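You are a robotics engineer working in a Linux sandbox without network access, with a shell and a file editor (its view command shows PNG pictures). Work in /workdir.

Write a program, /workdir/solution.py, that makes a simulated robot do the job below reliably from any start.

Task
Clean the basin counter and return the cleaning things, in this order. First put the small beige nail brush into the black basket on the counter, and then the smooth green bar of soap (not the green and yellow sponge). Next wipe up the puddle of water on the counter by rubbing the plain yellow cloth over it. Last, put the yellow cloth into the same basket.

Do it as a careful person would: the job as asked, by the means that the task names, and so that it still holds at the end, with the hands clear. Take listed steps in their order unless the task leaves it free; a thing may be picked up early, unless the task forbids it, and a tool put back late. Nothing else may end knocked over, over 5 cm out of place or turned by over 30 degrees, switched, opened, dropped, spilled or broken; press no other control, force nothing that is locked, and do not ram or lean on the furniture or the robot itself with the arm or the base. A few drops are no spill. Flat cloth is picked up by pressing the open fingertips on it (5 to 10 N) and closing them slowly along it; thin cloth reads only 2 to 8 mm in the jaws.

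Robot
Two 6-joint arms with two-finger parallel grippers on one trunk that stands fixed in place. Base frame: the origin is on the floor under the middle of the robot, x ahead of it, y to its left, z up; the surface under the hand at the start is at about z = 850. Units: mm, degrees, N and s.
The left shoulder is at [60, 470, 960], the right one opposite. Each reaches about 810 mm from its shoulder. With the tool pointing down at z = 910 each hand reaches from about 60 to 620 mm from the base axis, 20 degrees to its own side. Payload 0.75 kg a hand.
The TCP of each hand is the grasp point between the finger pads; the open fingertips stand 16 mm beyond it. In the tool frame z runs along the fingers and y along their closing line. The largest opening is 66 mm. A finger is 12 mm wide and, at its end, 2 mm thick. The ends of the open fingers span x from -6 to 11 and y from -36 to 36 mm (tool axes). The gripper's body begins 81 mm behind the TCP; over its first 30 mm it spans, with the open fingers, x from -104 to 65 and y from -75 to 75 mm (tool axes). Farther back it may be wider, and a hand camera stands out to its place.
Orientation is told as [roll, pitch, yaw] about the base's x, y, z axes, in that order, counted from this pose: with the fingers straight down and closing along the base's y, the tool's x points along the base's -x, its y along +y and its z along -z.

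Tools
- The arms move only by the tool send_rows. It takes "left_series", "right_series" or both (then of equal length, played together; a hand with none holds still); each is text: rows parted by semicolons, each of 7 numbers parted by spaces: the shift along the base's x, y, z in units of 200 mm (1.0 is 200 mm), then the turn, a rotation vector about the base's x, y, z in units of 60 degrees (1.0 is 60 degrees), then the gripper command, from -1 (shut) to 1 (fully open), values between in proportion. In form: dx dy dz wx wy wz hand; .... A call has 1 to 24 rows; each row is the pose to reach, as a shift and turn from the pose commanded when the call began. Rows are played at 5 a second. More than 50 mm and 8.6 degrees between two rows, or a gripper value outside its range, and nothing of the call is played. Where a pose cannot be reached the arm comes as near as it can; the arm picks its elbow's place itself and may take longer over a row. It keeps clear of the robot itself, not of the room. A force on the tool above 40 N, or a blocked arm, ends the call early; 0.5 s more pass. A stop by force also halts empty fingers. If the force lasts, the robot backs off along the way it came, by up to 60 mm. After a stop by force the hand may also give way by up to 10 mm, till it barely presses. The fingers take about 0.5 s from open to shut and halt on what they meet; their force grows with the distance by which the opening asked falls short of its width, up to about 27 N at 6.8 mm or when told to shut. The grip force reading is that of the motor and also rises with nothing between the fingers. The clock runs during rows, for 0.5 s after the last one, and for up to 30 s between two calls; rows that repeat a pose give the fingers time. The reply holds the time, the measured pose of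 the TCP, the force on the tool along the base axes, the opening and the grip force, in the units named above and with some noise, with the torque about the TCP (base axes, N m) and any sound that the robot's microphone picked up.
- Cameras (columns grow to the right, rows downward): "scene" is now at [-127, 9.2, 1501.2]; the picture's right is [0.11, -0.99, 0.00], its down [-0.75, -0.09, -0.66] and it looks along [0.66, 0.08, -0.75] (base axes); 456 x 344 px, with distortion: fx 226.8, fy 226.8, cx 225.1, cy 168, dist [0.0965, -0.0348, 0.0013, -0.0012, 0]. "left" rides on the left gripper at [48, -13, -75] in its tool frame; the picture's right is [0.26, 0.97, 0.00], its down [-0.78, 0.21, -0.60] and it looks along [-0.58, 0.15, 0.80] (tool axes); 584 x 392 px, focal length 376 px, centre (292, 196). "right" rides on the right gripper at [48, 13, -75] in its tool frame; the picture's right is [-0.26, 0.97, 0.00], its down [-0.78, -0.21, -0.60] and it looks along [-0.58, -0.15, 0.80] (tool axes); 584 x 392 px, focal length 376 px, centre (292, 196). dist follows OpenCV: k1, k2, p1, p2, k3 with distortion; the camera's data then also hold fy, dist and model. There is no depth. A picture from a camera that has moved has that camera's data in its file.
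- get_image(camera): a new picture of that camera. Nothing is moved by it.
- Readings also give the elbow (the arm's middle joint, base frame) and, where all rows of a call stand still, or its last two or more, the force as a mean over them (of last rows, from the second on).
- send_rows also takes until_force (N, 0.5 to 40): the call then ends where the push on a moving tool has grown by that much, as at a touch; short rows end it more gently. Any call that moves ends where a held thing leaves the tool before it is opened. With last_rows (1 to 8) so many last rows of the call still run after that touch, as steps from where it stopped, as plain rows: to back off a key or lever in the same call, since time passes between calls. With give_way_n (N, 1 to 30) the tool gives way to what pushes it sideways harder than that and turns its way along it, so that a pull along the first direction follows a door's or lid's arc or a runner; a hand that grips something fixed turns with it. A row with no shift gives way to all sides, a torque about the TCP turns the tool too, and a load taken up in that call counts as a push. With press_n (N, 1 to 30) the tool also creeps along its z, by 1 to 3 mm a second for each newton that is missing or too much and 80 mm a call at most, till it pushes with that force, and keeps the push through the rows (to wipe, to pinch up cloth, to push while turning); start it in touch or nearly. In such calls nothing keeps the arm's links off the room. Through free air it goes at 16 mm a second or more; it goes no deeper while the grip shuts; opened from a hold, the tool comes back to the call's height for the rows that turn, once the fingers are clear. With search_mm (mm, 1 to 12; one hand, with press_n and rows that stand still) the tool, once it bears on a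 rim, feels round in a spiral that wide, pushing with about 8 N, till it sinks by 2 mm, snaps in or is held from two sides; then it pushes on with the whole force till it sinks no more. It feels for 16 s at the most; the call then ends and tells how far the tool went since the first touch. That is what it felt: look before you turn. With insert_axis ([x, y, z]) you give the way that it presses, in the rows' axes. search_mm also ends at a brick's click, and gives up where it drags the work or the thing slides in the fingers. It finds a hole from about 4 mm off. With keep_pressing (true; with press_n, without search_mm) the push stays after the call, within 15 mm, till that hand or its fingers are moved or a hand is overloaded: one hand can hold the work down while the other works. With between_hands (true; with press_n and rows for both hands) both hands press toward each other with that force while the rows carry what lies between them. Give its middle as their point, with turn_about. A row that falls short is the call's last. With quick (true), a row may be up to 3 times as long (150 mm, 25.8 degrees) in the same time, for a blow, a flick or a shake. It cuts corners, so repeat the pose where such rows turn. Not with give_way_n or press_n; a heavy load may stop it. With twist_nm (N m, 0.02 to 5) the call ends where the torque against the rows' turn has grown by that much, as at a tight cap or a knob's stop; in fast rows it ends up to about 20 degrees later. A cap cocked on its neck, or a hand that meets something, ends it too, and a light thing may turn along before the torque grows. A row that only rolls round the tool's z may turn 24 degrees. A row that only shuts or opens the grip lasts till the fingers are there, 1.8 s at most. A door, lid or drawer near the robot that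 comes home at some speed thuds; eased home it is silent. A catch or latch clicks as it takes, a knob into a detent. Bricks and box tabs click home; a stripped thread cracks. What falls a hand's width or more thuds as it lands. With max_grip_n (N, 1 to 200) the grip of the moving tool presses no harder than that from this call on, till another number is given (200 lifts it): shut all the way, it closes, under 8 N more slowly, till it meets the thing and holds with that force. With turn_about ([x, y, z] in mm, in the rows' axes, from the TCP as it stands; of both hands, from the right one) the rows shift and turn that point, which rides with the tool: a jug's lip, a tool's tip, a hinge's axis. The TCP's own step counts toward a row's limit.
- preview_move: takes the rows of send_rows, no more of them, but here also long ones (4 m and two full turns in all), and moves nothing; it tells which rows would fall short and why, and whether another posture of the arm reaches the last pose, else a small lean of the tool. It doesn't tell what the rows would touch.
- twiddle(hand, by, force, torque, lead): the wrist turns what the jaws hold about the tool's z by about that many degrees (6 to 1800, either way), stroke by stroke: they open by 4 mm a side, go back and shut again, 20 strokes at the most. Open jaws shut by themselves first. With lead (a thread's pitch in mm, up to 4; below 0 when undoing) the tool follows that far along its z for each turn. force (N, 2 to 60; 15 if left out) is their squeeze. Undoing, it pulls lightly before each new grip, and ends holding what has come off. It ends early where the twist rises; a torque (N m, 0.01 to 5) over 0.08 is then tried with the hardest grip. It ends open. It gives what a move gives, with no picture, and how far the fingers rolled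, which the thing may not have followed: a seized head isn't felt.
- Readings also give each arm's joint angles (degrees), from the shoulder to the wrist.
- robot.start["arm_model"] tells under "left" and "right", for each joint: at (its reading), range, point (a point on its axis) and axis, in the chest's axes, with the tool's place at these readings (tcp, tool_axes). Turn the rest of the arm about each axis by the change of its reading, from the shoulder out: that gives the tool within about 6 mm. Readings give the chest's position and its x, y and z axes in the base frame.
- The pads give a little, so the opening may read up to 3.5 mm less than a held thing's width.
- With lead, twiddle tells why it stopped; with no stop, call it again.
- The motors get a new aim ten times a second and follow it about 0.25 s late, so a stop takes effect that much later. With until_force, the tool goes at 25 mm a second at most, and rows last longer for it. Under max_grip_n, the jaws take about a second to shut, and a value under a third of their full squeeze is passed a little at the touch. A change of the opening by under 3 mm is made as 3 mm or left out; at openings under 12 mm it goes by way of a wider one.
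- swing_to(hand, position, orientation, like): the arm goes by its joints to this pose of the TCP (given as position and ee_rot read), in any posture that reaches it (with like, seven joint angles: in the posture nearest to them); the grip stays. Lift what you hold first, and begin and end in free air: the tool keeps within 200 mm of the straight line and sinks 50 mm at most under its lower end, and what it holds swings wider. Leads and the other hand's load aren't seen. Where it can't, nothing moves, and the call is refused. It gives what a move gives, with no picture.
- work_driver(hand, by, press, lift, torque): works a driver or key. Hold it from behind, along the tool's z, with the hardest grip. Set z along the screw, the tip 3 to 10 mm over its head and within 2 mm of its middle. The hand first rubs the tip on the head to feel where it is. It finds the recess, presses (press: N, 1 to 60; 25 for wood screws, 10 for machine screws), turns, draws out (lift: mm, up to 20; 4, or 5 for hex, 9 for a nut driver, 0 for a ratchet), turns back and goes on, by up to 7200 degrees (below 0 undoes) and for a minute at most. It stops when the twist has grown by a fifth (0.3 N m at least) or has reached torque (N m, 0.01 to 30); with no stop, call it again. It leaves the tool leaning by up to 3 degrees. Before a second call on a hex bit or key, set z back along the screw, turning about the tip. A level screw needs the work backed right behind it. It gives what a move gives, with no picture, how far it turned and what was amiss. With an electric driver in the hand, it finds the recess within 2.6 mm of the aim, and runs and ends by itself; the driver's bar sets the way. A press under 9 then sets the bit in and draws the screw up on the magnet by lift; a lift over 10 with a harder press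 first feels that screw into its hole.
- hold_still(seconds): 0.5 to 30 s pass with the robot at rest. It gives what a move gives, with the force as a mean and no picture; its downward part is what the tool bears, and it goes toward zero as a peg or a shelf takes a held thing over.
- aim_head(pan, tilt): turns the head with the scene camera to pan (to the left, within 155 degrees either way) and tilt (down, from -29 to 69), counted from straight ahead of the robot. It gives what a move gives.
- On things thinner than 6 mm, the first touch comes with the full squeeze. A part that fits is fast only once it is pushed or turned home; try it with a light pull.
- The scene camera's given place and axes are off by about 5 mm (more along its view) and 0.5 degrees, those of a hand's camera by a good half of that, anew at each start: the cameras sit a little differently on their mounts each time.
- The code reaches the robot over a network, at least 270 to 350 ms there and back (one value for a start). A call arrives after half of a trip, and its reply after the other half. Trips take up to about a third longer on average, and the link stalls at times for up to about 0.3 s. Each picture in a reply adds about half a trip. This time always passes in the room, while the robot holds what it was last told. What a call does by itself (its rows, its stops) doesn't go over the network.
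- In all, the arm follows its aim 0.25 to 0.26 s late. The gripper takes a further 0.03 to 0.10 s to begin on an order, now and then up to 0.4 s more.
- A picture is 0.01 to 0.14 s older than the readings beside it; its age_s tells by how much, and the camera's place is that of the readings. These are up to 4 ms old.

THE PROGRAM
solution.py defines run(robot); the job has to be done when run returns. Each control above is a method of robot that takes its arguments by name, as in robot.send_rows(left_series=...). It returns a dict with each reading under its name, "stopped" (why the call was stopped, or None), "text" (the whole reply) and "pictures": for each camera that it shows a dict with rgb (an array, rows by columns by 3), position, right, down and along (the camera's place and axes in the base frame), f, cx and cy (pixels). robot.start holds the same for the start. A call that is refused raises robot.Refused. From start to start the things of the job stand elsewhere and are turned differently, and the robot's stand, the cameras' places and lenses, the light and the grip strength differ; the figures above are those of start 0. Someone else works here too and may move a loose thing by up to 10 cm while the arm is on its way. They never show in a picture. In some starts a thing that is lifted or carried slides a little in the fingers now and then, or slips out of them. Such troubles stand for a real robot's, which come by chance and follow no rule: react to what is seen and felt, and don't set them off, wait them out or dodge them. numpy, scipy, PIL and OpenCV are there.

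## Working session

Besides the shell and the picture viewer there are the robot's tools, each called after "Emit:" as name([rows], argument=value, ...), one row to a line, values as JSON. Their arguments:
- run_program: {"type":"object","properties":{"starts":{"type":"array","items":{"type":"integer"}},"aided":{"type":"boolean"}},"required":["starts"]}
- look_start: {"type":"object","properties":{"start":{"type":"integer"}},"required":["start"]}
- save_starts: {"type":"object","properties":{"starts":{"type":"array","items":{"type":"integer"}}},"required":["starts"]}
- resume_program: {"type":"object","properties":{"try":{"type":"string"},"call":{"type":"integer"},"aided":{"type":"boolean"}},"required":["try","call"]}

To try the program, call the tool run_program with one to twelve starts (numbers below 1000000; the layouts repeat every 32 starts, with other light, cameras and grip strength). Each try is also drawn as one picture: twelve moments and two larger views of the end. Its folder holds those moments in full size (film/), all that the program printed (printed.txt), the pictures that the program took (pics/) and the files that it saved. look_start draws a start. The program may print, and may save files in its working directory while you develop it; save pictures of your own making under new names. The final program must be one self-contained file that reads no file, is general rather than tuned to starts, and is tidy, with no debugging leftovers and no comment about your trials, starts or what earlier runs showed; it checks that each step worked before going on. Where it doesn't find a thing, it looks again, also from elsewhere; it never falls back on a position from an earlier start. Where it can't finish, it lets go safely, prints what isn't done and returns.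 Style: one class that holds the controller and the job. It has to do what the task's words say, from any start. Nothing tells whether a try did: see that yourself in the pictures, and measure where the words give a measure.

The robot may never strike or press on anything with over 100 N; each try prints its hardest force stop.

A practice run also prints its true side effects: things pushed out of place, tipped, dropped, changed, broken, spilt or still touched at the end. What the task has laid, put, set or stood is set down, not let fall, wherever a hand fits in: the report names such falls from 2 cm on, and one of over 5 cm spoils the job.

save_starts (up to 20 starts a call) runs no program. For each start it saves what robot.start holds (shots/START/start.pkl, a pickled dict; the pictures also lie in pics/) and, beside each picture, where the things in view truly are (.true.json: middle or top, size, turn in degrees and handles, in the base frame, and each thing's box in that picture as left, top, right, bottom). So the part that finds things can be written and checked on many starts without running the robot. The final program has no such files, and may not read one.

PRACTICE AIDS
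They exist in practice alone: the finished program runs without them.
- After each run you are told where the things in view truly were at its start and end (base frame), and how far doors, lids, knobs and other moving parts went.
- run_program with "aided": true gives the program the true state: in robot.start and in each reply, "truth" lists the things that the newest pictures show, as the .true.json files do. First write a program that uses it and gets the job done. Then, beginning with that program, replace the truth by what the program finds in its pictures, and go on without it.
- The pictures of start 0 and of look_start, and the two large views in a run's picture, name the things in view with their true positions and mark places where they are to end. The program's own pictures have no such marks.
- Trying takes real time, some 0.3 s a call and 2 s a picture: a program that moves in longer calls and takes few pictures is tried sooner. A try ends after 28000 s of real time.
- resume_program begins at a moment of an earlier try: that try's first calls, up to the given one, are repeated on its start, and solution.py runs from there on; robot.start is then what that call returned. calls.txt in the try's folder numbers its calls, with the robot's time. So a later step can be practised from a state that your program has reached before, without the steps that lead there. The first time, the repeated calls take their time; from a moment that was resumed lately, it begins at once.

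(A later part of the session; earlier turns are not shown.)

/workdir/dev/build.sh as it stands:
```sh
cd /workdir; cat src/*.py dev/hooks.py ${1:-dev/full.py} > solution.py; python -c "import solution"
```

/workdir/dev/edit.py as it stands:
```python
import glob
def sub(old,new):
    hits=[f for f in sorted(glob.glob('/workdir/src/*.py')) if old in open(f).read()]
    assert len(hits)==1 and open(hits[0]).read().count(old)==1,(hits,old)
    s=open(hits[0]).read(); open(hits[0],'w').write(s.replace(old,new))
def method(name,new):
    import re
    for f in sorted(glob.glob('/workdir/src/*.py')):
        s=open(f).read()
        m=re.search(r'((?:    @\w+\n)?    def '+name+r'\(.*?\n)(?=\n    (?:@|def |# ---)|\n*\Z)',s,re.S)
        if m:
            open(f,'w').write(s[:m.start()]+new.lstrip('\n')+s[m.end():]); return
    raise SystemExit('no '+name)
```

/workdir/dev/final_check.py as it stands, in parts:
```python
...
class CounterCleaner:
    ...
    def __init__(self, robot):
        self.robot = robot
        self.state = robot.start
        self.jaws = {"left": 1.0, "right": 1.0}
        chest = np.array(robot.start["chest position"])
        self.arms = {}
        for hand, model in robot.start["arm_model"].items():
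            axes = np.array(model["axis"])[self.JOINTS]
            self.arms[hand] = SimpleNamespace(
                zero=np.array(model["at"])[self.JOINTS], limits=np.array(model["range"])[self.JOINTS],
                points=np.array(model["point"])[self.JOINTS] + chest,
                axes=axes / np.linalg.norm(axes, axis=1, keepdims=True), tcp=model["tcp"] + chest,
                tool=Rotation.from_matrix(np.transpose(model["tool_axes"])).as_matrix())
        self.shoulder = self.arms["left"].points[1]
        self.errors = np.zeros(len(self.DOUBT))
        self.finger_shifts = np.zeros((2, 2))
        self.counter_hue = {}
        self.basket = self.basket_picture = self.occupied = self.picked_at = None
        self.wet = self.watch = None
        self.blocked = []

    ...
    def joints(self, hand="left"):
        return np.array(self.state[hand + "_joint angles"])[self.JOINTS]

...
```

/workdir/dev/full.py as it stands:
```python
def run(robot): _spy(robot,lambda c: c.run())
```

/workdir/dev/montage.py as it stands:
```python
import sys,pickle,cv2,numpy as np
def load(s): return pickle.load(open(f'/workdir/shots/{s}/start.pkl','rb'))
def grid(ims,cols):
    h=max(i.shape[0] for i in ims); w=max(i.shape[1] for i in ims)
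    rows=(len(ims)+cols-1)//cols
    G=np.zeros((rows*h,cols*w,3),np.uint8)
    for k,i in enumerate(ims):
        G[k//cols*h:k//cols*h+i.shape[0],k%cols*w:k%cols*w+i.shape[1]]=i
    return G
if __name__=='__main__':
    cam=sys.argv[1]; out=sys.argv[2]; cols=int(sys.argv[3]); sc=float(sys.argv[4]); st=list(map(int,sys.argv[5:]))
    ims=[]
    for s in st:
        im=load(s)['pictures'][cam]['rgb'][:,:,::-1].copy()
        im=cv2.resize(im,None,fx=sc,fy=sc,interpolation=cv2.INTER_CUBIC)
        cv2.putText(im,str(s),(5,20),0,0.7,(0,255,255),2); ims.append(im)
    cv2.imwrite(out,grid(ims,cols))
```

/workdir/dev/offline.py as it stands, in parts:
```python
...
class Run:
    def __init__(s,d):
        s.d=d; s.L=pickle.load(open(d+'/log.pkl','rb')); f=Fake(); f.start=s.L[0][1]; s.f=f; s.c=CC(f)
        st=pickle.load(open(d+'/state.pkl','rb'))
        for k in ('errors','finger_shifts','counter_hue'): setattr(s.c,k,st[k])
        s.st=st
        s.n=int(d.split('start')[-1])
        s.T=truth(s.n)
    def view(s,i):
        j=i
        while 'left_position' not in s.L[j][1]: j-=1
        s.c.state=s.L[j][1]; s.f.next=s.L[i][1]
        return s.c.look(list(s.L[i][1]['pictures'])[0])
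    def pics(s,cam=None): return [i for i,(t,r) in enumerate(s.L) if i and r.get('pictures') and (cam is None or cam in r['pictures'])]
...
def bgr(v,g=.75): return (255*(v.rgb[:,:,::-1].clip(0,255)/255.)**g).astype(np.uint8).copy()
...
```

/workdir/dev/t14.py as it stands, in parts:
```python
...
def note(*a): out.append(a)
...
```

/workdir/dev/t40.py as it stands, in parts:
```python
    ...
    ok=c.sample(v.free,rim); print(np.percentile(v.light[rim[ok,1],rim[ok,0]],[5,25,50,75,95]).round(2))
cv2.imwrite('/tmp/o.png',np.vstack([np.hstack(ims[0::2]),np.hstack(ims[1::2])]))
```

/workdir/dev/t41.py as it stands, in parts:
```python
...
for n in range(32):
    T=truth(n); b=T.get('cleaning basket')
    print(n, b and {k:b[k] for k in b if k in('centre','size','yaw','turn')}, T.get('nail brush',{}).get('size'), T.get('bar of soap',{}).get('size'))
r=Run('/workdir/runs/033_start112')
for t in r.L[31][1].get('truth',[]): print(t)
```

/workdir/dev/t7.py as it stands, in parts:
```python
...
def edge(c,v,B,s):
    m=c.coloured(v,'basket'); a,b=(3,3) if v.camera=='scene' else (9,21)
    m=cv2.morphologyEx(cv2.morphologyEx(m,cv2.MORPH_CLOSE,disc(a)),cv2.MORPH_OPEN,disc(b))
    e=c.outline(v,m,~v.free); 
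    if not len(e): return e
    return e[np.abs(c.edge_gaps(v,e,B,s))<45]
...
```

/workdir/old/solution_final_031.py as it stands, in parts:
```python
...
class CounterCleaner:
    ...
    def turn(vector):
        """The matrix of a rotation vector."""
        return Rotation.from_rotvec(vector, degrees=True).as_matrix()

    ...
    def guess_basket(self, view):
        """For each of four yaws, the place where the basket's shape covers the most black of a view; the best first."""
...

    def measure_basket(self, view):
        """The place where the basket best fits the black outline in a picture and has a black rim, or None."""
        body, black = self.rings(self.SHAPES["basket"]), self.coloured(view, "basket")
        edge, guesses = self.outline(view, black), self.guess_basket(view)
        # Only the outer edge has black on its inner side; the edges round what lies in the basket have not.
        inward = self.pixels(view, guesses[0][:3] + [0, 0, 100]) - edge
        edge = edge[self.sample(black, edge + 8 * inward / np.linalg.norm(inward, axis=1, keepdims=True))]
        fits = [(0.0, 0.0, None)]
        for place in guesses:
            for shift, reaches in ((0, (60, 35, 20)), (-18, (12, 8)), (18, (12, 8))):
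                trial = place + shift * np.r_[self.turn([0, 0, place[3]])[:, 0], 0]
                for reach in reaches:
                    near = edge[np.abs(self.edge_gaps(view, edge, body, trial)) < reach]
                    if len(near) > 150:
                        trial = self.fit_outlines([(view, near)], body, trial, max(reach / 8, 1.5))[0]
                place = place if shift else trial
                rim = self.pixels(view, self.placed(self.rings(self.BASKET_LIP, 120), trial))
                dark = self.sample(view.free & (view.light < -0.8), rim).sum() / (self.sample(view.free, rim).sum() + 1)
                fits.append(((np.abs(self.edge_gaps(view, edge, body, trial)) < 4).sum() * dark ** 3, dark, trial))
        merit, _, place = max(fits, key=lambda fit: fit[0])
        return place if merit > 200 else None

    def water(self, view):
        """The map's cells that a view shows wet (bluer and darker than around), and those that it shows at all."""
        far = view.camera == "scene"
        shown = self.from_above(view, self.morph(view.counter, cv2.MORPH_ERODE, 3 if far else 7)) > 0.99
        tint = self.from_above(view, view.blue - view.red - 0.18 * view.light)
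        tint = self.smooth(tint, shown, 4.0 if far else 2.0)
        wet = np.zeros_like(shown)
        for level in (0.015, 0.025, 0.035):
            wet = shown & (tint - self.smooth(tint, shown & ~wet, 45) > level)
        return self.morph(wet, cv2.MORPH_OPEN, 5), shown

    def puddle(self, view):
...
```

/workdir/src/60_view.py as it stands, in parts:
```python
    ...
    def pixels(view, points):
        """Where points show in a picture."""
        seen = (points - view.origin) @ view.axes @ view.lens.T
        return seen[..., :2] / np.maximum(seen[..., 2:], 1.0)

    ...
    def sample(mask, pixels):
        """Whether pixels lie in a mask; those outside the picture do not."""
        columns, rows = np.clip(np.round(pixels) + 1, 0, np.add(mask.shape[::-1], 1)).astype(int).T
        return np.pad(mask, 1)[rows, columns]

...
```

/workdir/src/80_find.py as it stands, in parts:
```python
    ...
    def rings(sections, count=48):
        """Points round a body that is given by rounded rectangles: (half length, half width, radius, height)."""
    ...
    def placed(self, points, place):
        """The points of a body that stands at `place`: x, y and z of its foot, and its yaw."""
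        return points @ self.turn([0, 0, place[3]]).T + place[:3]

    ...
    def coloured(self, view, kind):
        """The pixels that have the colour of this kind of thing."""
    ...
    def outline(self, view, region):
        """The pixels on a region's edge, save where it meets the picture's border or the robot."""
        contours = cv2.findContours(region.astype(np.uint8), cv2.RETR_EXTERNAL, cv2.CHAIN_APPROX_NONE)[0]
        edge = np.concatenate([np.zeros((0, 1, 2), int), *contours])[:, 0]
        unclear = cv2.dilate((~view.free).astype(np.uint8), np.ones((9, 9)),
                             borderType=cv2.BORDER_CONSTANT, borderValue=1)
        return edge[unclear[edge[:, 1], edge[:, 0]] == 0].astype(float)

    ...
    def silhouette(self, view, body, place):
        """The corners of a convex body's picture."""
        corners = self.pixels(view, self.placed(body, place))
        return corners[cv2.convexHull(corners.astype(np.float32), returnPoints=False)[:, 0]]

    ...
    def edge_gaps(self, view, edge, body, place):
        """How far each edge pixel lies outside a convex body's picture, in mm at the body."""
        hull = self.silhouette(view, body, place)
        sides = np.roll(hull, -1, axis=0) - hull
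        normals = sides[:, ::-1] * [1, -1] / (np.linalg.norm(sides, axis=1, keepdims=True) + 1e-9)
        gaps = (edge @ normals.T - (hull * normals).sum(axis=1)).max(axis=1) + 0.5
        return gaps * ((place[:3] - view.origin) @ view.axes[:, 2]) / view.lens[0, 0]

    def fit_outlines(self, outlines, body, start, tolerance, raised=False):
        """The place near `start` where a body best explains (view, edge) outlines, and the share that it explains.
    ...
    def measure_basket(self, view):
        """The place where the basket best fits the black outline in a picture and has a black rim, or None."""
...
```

```bash
cd /workdir/dev; cat > t42.py <<'E'
from offline import *
r=Run('/workdir/runs/033_start112'); c=r.c
ims=[]
idx=r.pics('left')
T=r.T
for i in idx[:10:2]+[31,35,47]:
    v=r.view(i); im=bgr(v)
    for k,n in (('brush','nail brush'),('soap','bar of soap'),('basket','cleaning basket')):
        t=T[n]; p=np.r_[t['centre'][:2],850,t['yaw']]
        cv2.polylines(im,[c.silhouette(v,c.rings(c.SHAPES[k]),p).round().astype(np.int32)],True,(0,0,255),1)
    cv2.putText(im,str(i),(5,20),0,.7,(0,255,255),2)
    print(i,v.joints.round(1),v.origin.round(),v.as_read[0].round(), r.L[i][1]['pictures']['left']['f'], r.L[i][1]['pictures']['left'].get('age_s'))
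    ims.append(cv2.resize(im,None,fx=.78,fy=.78,interpolation=cv2.INTER_AREA))
cv2.imwrite('/tmp/o.png',np.vstack([np.hstack(ims[:4]),np.hstack(ims[4:])]))
print(r.L[0][1]['chest position'], r.L[0][1]['left_position'])
for d in ('016_start16','024_start48'):
    os.system(f"grep -E '# [0-9]+ (calib|basket )' ../runs/{d}/moves.txt | head -3 | cut -c1-250")
E
python t42.py; sed -n 1,45p ../src/85_plan.py
```

```text
   # 21 calibration 556 0.18 [-0.01, 0.15, -0.53, -6.67, -0.78, 0.8, -0.0, 0.0, 0.14, 0.3, -0.11, -0.0, 1.62, -1.5, 0.54, 0.03, -0.0, 0.11, 1.47] [ 0.7 -0.9  0.9] [[3.0, 6.0], [4.0, 6.0]]
   # 24 basket [(566, np.float64(0.98), [482.1, 783.6, 850.0, 4.9]), (266, np.float64(0.68), [442.3, 818.0, 850.0, 95.3]), (156, np.float64(0.46), [492.5, 821.9, 850.0, 141.5]), (566, np.float64(0.98), [482.1, 783.6, 850.0, 4.9])]
   # 45 basket change 0 3367
   # 21 calibration 549 0.18 [-0.08, 0.11, -0.86, -6.55, -0.85, 0.74, -0.0, -0.0, 0.25, 0.07, -0.2, 0.0, -0.03, -0.0, 1.4, 0.03, 0.06, 0.07, 1.74] [-0.5  0.5  1.5] [[-3.0, 0.0], [2.0, 2.0]]
   # 24 basket [(508, np.float64(0.98), [483.2, 783.9, 850.0, 4.8]), (219, np.float64(0.54), [466.0, 823.9, 850.0, 35.6]), (217, np.float64(0.69), [443.0, 818.6, 850.0, 95.4]), (100, np.float64(0.35), [500.4, 755.1, 850.0, 142.0])]
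   # 70 basket change 0 2363
3 [ 28.4 -16.2  94.3  -0.2 101.6  28.4] [ 257.  340. 1194.] [ 247.  330. 1201.] 376.0 0.04
7 [ 38.4   4.5  81.5   3.3 102.3  24.1] [ 301.  246. 1151.] [ 291.  238. 1160.] 376.0 0.04
11 [50.9  6.  84.3  8.6 83.6 40.3] [ 263.  147. 1120.] [ 250.  141. 1131.] 376.0 0.044
15 [23.5  7.  82.5 -0.5 81.6  3.1] [ 401.  322. 1116.] [ 392.  310. 1122.] 376.0 0.031
19 [ 14.6  -0.2  86.1   9.5 102.6  51. ] [ 358.  338. 1159.] [ 351.  328. 1170.] 376.0 0.04
31 [-27.5   4.8  57.1   6.6 117.8   5.8] [ 340.  595. 1265.] [ 340.  585. 1272.] 376.0 0.04
35 [-31.2  -7.8  72.9   6.7 115.    6.9] [ 281.  581. 1263.] [ 282.  570. 1270.] 376.0 0.017
47 [ 19.2  10.6  50.4   6.8 119.1   5.4] [ 368.  343. 1259.] [ 360.  336. 1266.] 376.0 0.045
[0.2, 0.1, 959.8] [283.5, 424.3, 1184.4]

    # ------------------------------------------------------------------ planning

    def basket_points(self):
        """Points all over the basket's wall, rim and handles."""
        handles = [(side * x, y, 142) for side in (-1, 1) for x in (178, 192) for y in range(-60, 61, 10)]
        return self.placed(np.r_[self.rings(self.BASKET_WALL + self.BASKET_RIM, 96), handles], self.basket)

    def gaps(self, tcps, frames, points, boxes, openings=None):
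        """For each pose of the hand, how near any of the points comes to boxes that ride with the tool.

        With `openings`, the boxes ride with the fingers, and are drawn in as far as the jaws are shut.
        """
        nearest = np.full(len(tcps), 200.0)
        if len(points):
            seen = np.moveaxis((points - tcps[:, None]) @ frames, -1, 0).astype(np.float32, order="C")
            if openings is not None:
                seen[1] = np.abs(seen[1]) + (self.OPENING - openings[:, None]) / 2
            for low, high in np.float32(boxes)[..., None, None]:
                outside = seen - np.clip(seen, low, high)
                nearest = np.minimum(nearest, np.sqrt((outside ** 2).sum(axis=0).min(axis=1)))
        return nearest

    @staticmethod
    def fingertip_height(frames, openings):
        """How high above the TCP the lower of the two fingertips ends."""
        x, y, z = frames[:, 2].T
        return np.minimum(-6 * x, 11 * x) - (openings / 2 + 3) * np.abs(y) + 16 * z

    @staticmethod
    def backed_off(tcp, axes, height):
        """The point at this height from which the hand comes in along its fingers."""
        return tcp + axes[..., 2] * (height - tcp[..., 2:]) / axes[..., 2, 2:]

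    def choose(self, tcps, frames, openings, costs, hover, clutter=np.zeros((0, 3)), onward=None):
        """The index of the best pose that clears the basket and is reached from the height `hover`, or None.

        Besides its own cost, a pose is disliked for a stretched arm, for being like one that was
        blocked before, for little room at the basket, and for coming down on other things. With a
        shift `onward`, the hand has to clear the basket at the end of that shift too.
        """
        openings = np.broadcast_to(openings, len(tcps))
        starts = self.backed_off(tcps, frames, hover)
        wrists = np.array([starts, tcps]) - self.WRIST_TO_TCP * frames[:, :, 2]
        reach = np.linalg.norm(wrists - self.shoulder, axis=2).max(axis=0)
```

View /tmp/o.png

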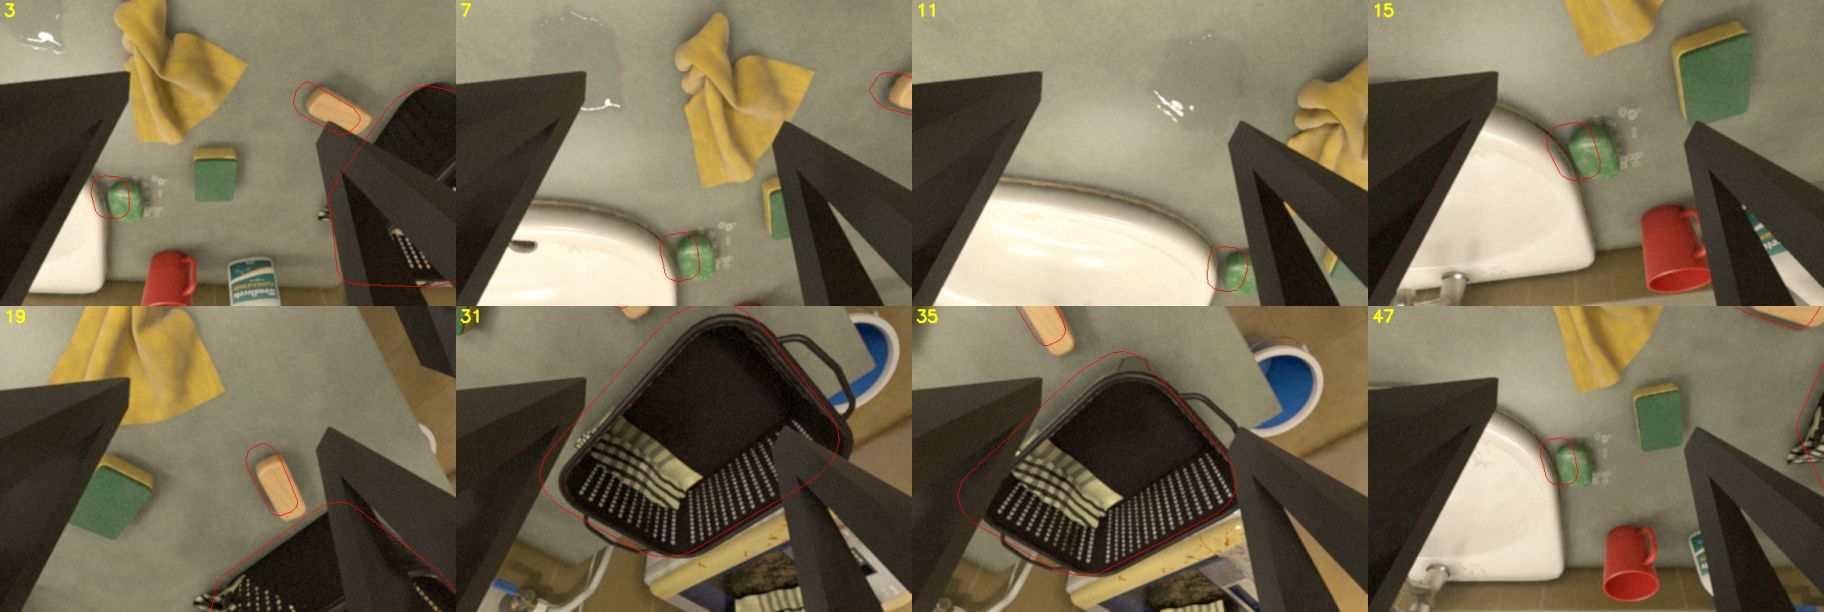

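```bash
cd /workdir/dev; cat > t43.py <<'E'
from offline import *
import re
def prep(c,v,place):
    black=c.coloured(v,'basket'); edge=c.outline(v,black)
    inward=c.pixels(v,place[:3]+[0,0,100])-edge
    return edge[c.sample(black,edge+8*inward/np.linalg.norm(inward,axis=1,keepdims=True))]
ds=['/workdir/runs/033_start112']+[d for p in ('016_*','02[0-9]_*','030_*') for d in sorted(glob.glob('/workdir/runs/'+p)) if os.path.exists(d+'/state.pkl')]
seen=set()
for d in ds:
    n=int(d.split('start')[-1])
    if n in seen: continue
    try: r=Run(d)
    except Exception as e: continue
    c=r.c
    idx=[i for i in r.pics('left') if 'inspect' in r.L[i][0]]
    if not idx or not r.L[1][0].startswith('survey'): continue
    seen.add(n)
    v=r.view(idx[0]); t=r.T['cleaning basket']
    p=np.array([478,784,850,5.]) if n==112 else c.measure_basket(v)
    if p is None: print(n,'none'); continue
    body=c.rings(c.SHAPES['basket']); edge=prep(c,v,p)
    out=[]
    for raised in (False,True):
        q=p.copy()
        for reach in (20,12,8):
            near=edge[np.abs(c.edge_gaps(v,edge,body,q))<reach]
            q=c.fit_outlines([(v,near)],body,q,1.5,raised)[0]
        rim=c.pixels(v,c.placed(c.rings(c.BASKET_LIP,120),q))
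        dark=c.sample(v.free&(v.light<-.8),rim).sum()/(c.sample(v.free,rim).sum()+1)
        out.append(f"z{q[2]-850:6.1f} n{(np.abs(c.edge_gaps(v,edge,body,q))<4).sum():4d} dark {dark:.2f}")
    print(f"{n:3d}",*out,'e15',c.errors[14].round(1),'e18',c.errors[18].round(1),'fs',(c.finger_shifts[1,0]-c.finger_shifts[0,0]),sep=' | ',flush=True)
E
timeout 560 python t43.py
```

```text
112 | z   0.0 n 517 dark 0.58 | z  -7.3 n 728 dark 0.96 | e15 | 3.7 | e18 | 1.0 | fs | 10.0
 10 | z   0.0 n 559 dark 0.84 | z   1.3 n 559 dark 0.83 | e15 | 1.2 | e18 | 0.1 | fs | 6.0
 11 | z   0.0 n 456 dark 0.97 | z   0.6 n 460 dark 0.97 | e15 | -2.3 | e18 | 0.5 | fs | -3.0
 12 | z   0.0 n 768 dark 0.90 | z  -2.0 n 753 dark 0.98 | e15 | 2.6 | e18 | 0.8 | fs | 8.0
 13 | z   0.0 n 512 dark 0.97 | z   2.0 n 546 dark 0.98 | e15 | -1.5 | e18 | -0.7 | fs | -4.0
 14 | z   0.0 n 502 dark 0.99 | z   1.3 n 510 dark 0.96 | e15 | -0.7 | e18 | 1.0 | fs | -4.0
 15 | z   0.0 n 525 dark 0.97 | z   1.1 n 525 dark 0.99 | e15 | -0.3 | e18 | 1.7 | fs | -5.0
 16 | z   0.0 n 553 dark 0.84 | z  -3.2 n 545 dark 0.98 | e15 | 0.5 | e18 | 1.5 | fs | 1.0
 17 | z   0.0 n 547 dark 0.95 | z   0.1 n 547 dark 0.95 | e15 | -0.7 | e18 | 2.2 | fs | -4.0
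  2 | z   0.0 n 635 dark 0.84 | z  -2.0 n 653 dark 0.98 | e15 | 1.3 | e18 | -0.8 | fs | 4.0
  8 | z   0.0 n 405 dark 0.93 | z   5.2 n 451 dark 0.93 | e15 | 4.3 | e18 | -0.1 | fs | 14.0
 20 | z   0.0 n 581 dark 0.93 | z  -3.5 n 622 dark 0.93 | e15 | 3.8 | e18 | 0.1 | fs | 14.0
 29 | z   0.0 n 505 dark 0.96 | z  -0.5 n 503 dark 0.96 | e15 | -3.0 | e18 | -1.1 | fs | -6.0
 33 | z   0.0 n 481 dark 0.96 | z  -0.6 n 480 dark 0.96 | e15 | -3.1 | e18 | -0.4 | fs | -8.0
 34 | z   0.0 n 715 dark 0.91 | z  -1.9 n 692 dark 0.96 | e15 | 0.7 | e18 | -1.4 | fs | 11.0
 35 | z   0.0 n 602 dark 0.76 | z  -3.9 n 662 dark 0.97 | e15 | 1.5 | e18 | -1.4 | fs | 5.0
 36 | z   0.0 n 664 dark 0.90 | z  -1.6 n 663 dark 0.94 | e15 | -0.6 | e18 | -1.9 | fs | 1.0
 37 | z   0.0 n 523 dark 0.96 | z   0.3 n 525 dark 0.96 | e15 | 0.0 | e18 | 0.9 | fs | 0.0
 38 | z   0.0 n 487 dark 0.97 | z  -1.3 n 482 dark 0.97 | e15 | -4.2 | e18 | -0.4 | fs | -7.0
 39 | z   0.0 n 453 dark 0.96 | z   0.4 n 452 dark 0.93 | e15 | -0.6 | e18 | -1.0 | fs | 4.0
 40 | z   0.0 n 397 dark 0.94 | z   4.4 n 439 dark 0.94 | e15 | -0.9 | e18 | 0.8 | fs | -4.0
 41 | z   0.0 n 520 dark 0.97 | z   2.1 n 523 dark 0.97 | e15 | 1.5 | e18 | -2.2 | fs | 7.0
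 42 | z   0.0 n 575 dark 0.85 | z   1.1 n 564 dark 0.86 | e15 | 1.4 | e18 | 0.7 | fs | 12.0
 43 | z   0.0 n 457 dark 0.99 | z   2.2 n 473 dark 0.97 | e15 | 1.7 | e18 | 2.4 | fs | 11.0
 44 | z   0.0 n 584 dark 0.99 | z  -0.2 n 581 dark 0.99 | e15 | 2.9 | e18 | 0.3 | fs | 4.0
 45 | z   0.0 n 524 dark 0.97 | z   1.0 n 529 dark 0.95 | e15 | 2.7 | e18 | -0.7 | fs | 8.0
 46 | z   0.0 n 559 dark 0.96 | z   1.0 n 561 dark 0.96 | e15 | -1.4 | e18 | 1.6 | fs | -1.0
 47 | z   0.0 n 492 dark 0.96 | z  -1.5 n 493 dark 0.95 | e15 | 0.0 | e18 | -0.1 | fs | 2.0
 48 | z   0.0 n 484 dark 0.92 | z  -2.7 n 491 dark 0.94 | e15 | 1.4 | e18 | 1.7 | fs | 5.0
 49 | z   0.0 n 530 dark 0.96 | z  -0.1 n 530 dark 0.96 | e15 | -1.9 | e18 | 2.0 | fs | -2.0
 50 | z   0.0 n 552 dark 0.96 | z   1.3 n 559 dark 0.97 | e15 | 2.7 | e18 | -0.2 | fs | 11.0
 51 | z   0.0 n 516 dark 0.97 | z   0.4 n 519 dark 0.97 | e15 | -1.0 | e18 | 2.8 | fs | 1.0
 52 | z   0.0 n 540 dark 0.94 | z   0.5 n 553 dark 0.94 | e15 | 0.9 | e18 | 1.5 | fs | 1.0
 53 | z   0.0 n 504 dark 0.97 | z   3.7 n 563 dark 0.99 | e15 | -1.8 | e18 | -0.3 | fs | -3.0
 54 | z   0.0 n 561 dark 0.81 | z  -1.9 n 549 dark 0.93 | e15 | -4.0 | e18 | 0.3 | fs | -10.0
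 55 | z   0.0 n 506 dark 0.98 | z   0.6 n 514 dark 0.96 | e15 | -0.3 | e18 | -2.3 | fs | -2.0
 56 | z   0.0 n 659 dark 0.98 | z  -0.8 n 647 dark 0.98 | e15 | 1.8 | e18 | -0.1 | fs | 6.0
 57 | z   0.0 n 502 dark 0.94 | z   1.4 n 503 dark 0.97 | e15 | -0.6 | e18 | -0.8 | fs | 2.0
 58 | z   0.0 n 523 dark 0.95 | z   0.6 n 531 dark 0.95 | e15 | -3.6 | e18 | -1.2 | fs | -7.0
 59 | z   0.0 n 610 dark 0.95 | z  -0.1 n 610 dark 0.96 | e15 | -0.0 | e18 | -0.2 | fs | 2.0
 60 | z   0.0 n 593 dark 0.99 | z  -1.1 n 588 dark 0.97 | e15 | 1.7 | e18 | -0.8 | fs | 7.0
 61 | z   0.0 n 517 dark 0.95 | z  -0.4 n 517 dark 0.97 | e15 | 1.5 | e18 | -1.5 | fs | 11.0
 62 | z   0.0 n 472 dark 0.92 | z  -3.0 n 554 dark 0.87 | e15 | -3.2 | e18 | 1.4 | fs | -6.0
 63 | z   0.0 n 474 dark 0.72 | z  -1.9 n 551 dark 0.77 | e15 | 3.8 | e18 | -0.7 | fs | 9.0
 65 | z   0.0 n 589 dark 0.93 | z  -1.2 n 586 dark 0.95 | e15 | 0.6 | e18 | -0.2 | fs | 5.0
```

```bash
cd /workdir/dev; cat > e41.py <<'E'
from edit import *
method('measure_basket','''
    def measure_basket(self, view):
        """The place where the basket best fits the black outline in a picture and has a black rim, or None.

        The last fits may shift it a little in height, since the camera's own height is some mm in doubt.
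        """
        body, black = self.rings(self.SHAPES["basket"]), self.coloured(view, "basket")
        edge, guesses = self.outline(view, black), self.guess_basket(view)
        # Only the outer edge has black on its inner side; the edges round what lies in the basket have not.
        inward = self.pixels(view, guesses[0][:3] + [0, 0, 100]) - edge
        edge = edge[self.sample(black, edge + 8 * inward / np.linalg.norm(inward, axis=1, keepdims=True))]
        fits = [(0.0, None)]
        for place in guesses:
            for shift, reaches in ((0, (60, 35, 20)), (-18, (12, 8)), (18, (12, 8))):
                trial = place + shift * np.r_[self.turn([0, 0, place[3]])[:, 0], 0]
                for reach, raised in [*product(reaches, [False]), (12, True), (8, True)]:
                    near = edge[np.abs(self.edge_gaps(view, edge, body, trial)) < reach]
                    if len(near) > 150:
                        trial = self.fit_outlines([(view, near)], body, trial, max(reach / 8, 1.5), raised)[0]
                    place = place if shift or raised else trial
                    fits.append((self.basket_merit(view, edge, trial), np.r_[trial[:2], self.TOP, trial[3]]))
        self.fits = fits  # DEV
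        self.note("basket", [(int(a), c.round(1).tolist()) for a, c in sorted(fits[1:], key=lambda f: -f[0])[:2]])
        merit, place = max(fits, key=lambda fit: fit[0])
        return place if merit > 200 else None

    def basket_merit(self, view, edge, place):
        """The number of edge pixels that a basket at this place explains; less if its rim is pale or its foot off."""
        explained = np.abs(self.edge_gaps(view, edge, self.rings(self.SHAPES["basket"]), place)) < 4
        rim = self.pixels(view, self.placed(self.rings(self.BASKET_LIP, 120), place))
        dark = self.sample(view.free & (view.light < -0.8), rim).sum() / (self.sample(view.free, rim).sum() + 1)
        return explained.sum() * dark ** 3 * (1 - ((place[2] - self.TOP) / 25) ** 2)
''')
E
cp -r ../src ../old/src_032; python e41.py; cat > t44.py <<'E'
from offline import *
import offline
M0={}; exec(open('/workdir/old/solution_final_031.py').read(),M0); old=M0['CounterCleaner'].measure_basket
ds=['/workdir/runs/033_start112']+[d for p in ('02[0-9]_*','030_*','016_*') for d in sorted(glob.glob('/workdir/runs/'+p)) if os.path.exists(d+'/state.pkl')]
seen=set(); k=0
for d in ds:
    n=int(d.split('start')[-1])
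    if n in seen: continue
    try: r=Run(d)
    except Exception as e: continue
    c=r.c
    idx=[i for i in r.pics('left') if 'inspect' in r.L[i][0]]
    if not idx or not r.L[1][0].startswith('survey'): continue
    seen.add(n); k+=1
    if k%2!=int(sys.argv[1]): continue
    t=r.T['cleaning basket']; rad=lambda p: np.linalg.norm(np.array(p[:2])-c.shoulder[:2])
    for i in (idx if n==112 else [idx[0],idx[-1]]):
        v=r.view(i); p0=old(c,v); p=c.measure_basket(v); best=max(f[0] for f in c.fits)
        wrong=max([f[0] for f in c.fits[1:] if abs((f[1][3]-t['yaw']+90)%180-90)>15 or np.linalg.norm(f[1][:2]-t['centre'][:2])>45]+[0])
        print(n,i,int(best),int(wrong),'nan' if p is None else round(rad(p)-rad(t['centre']),1),'nan' if p0 is None else round(rad(p0)-rad(t['centre']),1),'nan' if p is None or p0 is None else round(np.linalg.norm(p[:2]-p0[:2]),1),'nan' if p is None else round((p[3]-t['yaw']+90)%180-90,1),flush=True)
E
export OMP_NUM_THREADS=1; (timeout 560 python t44.py 0 > a.txt 2>&1 & timeout 560 python t44.py 1 > b.txt 2>&1; wait); grep '^112' b.txt; python - <<'E'
import numpy as np
A=np.r_[np.loadtxt('/workdir/dev/a.txt'),np.loadtxt('/workdir/dev/b.txt')]; A=A[A[:,0]!=112]
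print(len(A),'best',np.percentile(A[:,2],[0,5,50]),'wrong/best',np.percentile(A[:,3]/A[:,2],[50,95,100]).round(2))
print('radial new',np.nanmean(A[:,4]).round(1),np.nanstd(A[:,4]).round(1),'old',np.nanmean(A[:,5]).round(1),np.nanstd(A[:,5]).round(1))
np.set_printoptions(suppress=True)
print(A[(A[:,6]>4)|np.isnan(A).any(1)|(A[:,3]/A[:,2]>.7)|(A[:,2]<300)])
E
```

```text
112 31 594 187 6.5 nan nan 1.5
112 35 369 33 8.9 nan nan 1.0
112 39 609 197 6.4 nan nan 1.5
112 43 588 184 6.6 nan nan 1.6
112 45 5 5 nan nan nan nan
112 47 0 0 nan nan nan nan
112 49 0 0 nan nan nan nan
112 51 0 0 nan nan nan nan
112 53 0 0 nan nan nan nan
112 55 39 39 nan nan nan nan
112 57 234 166 3.5 nan nan 3.0
112 59 331 50 7.1 nan nan 1.3
88 best [384.   428.35 487.  ] wrong/best [0.15 0.46 1.  ]
radial new -0.1 6.4 old 0.1 6.3
[[ 40.   24.  384.  280.   -7.1  -7.1   0.    0.6]
 [ 43.  268.  448.  448.   23.6  23.6   0.    7.1]
 [ 53.   24.  543.   62.    7.7  12.8   5.2  -1. ]]
```

```bash
cd /workdir; sh dev/build.sh
```

```text
(no output)
```

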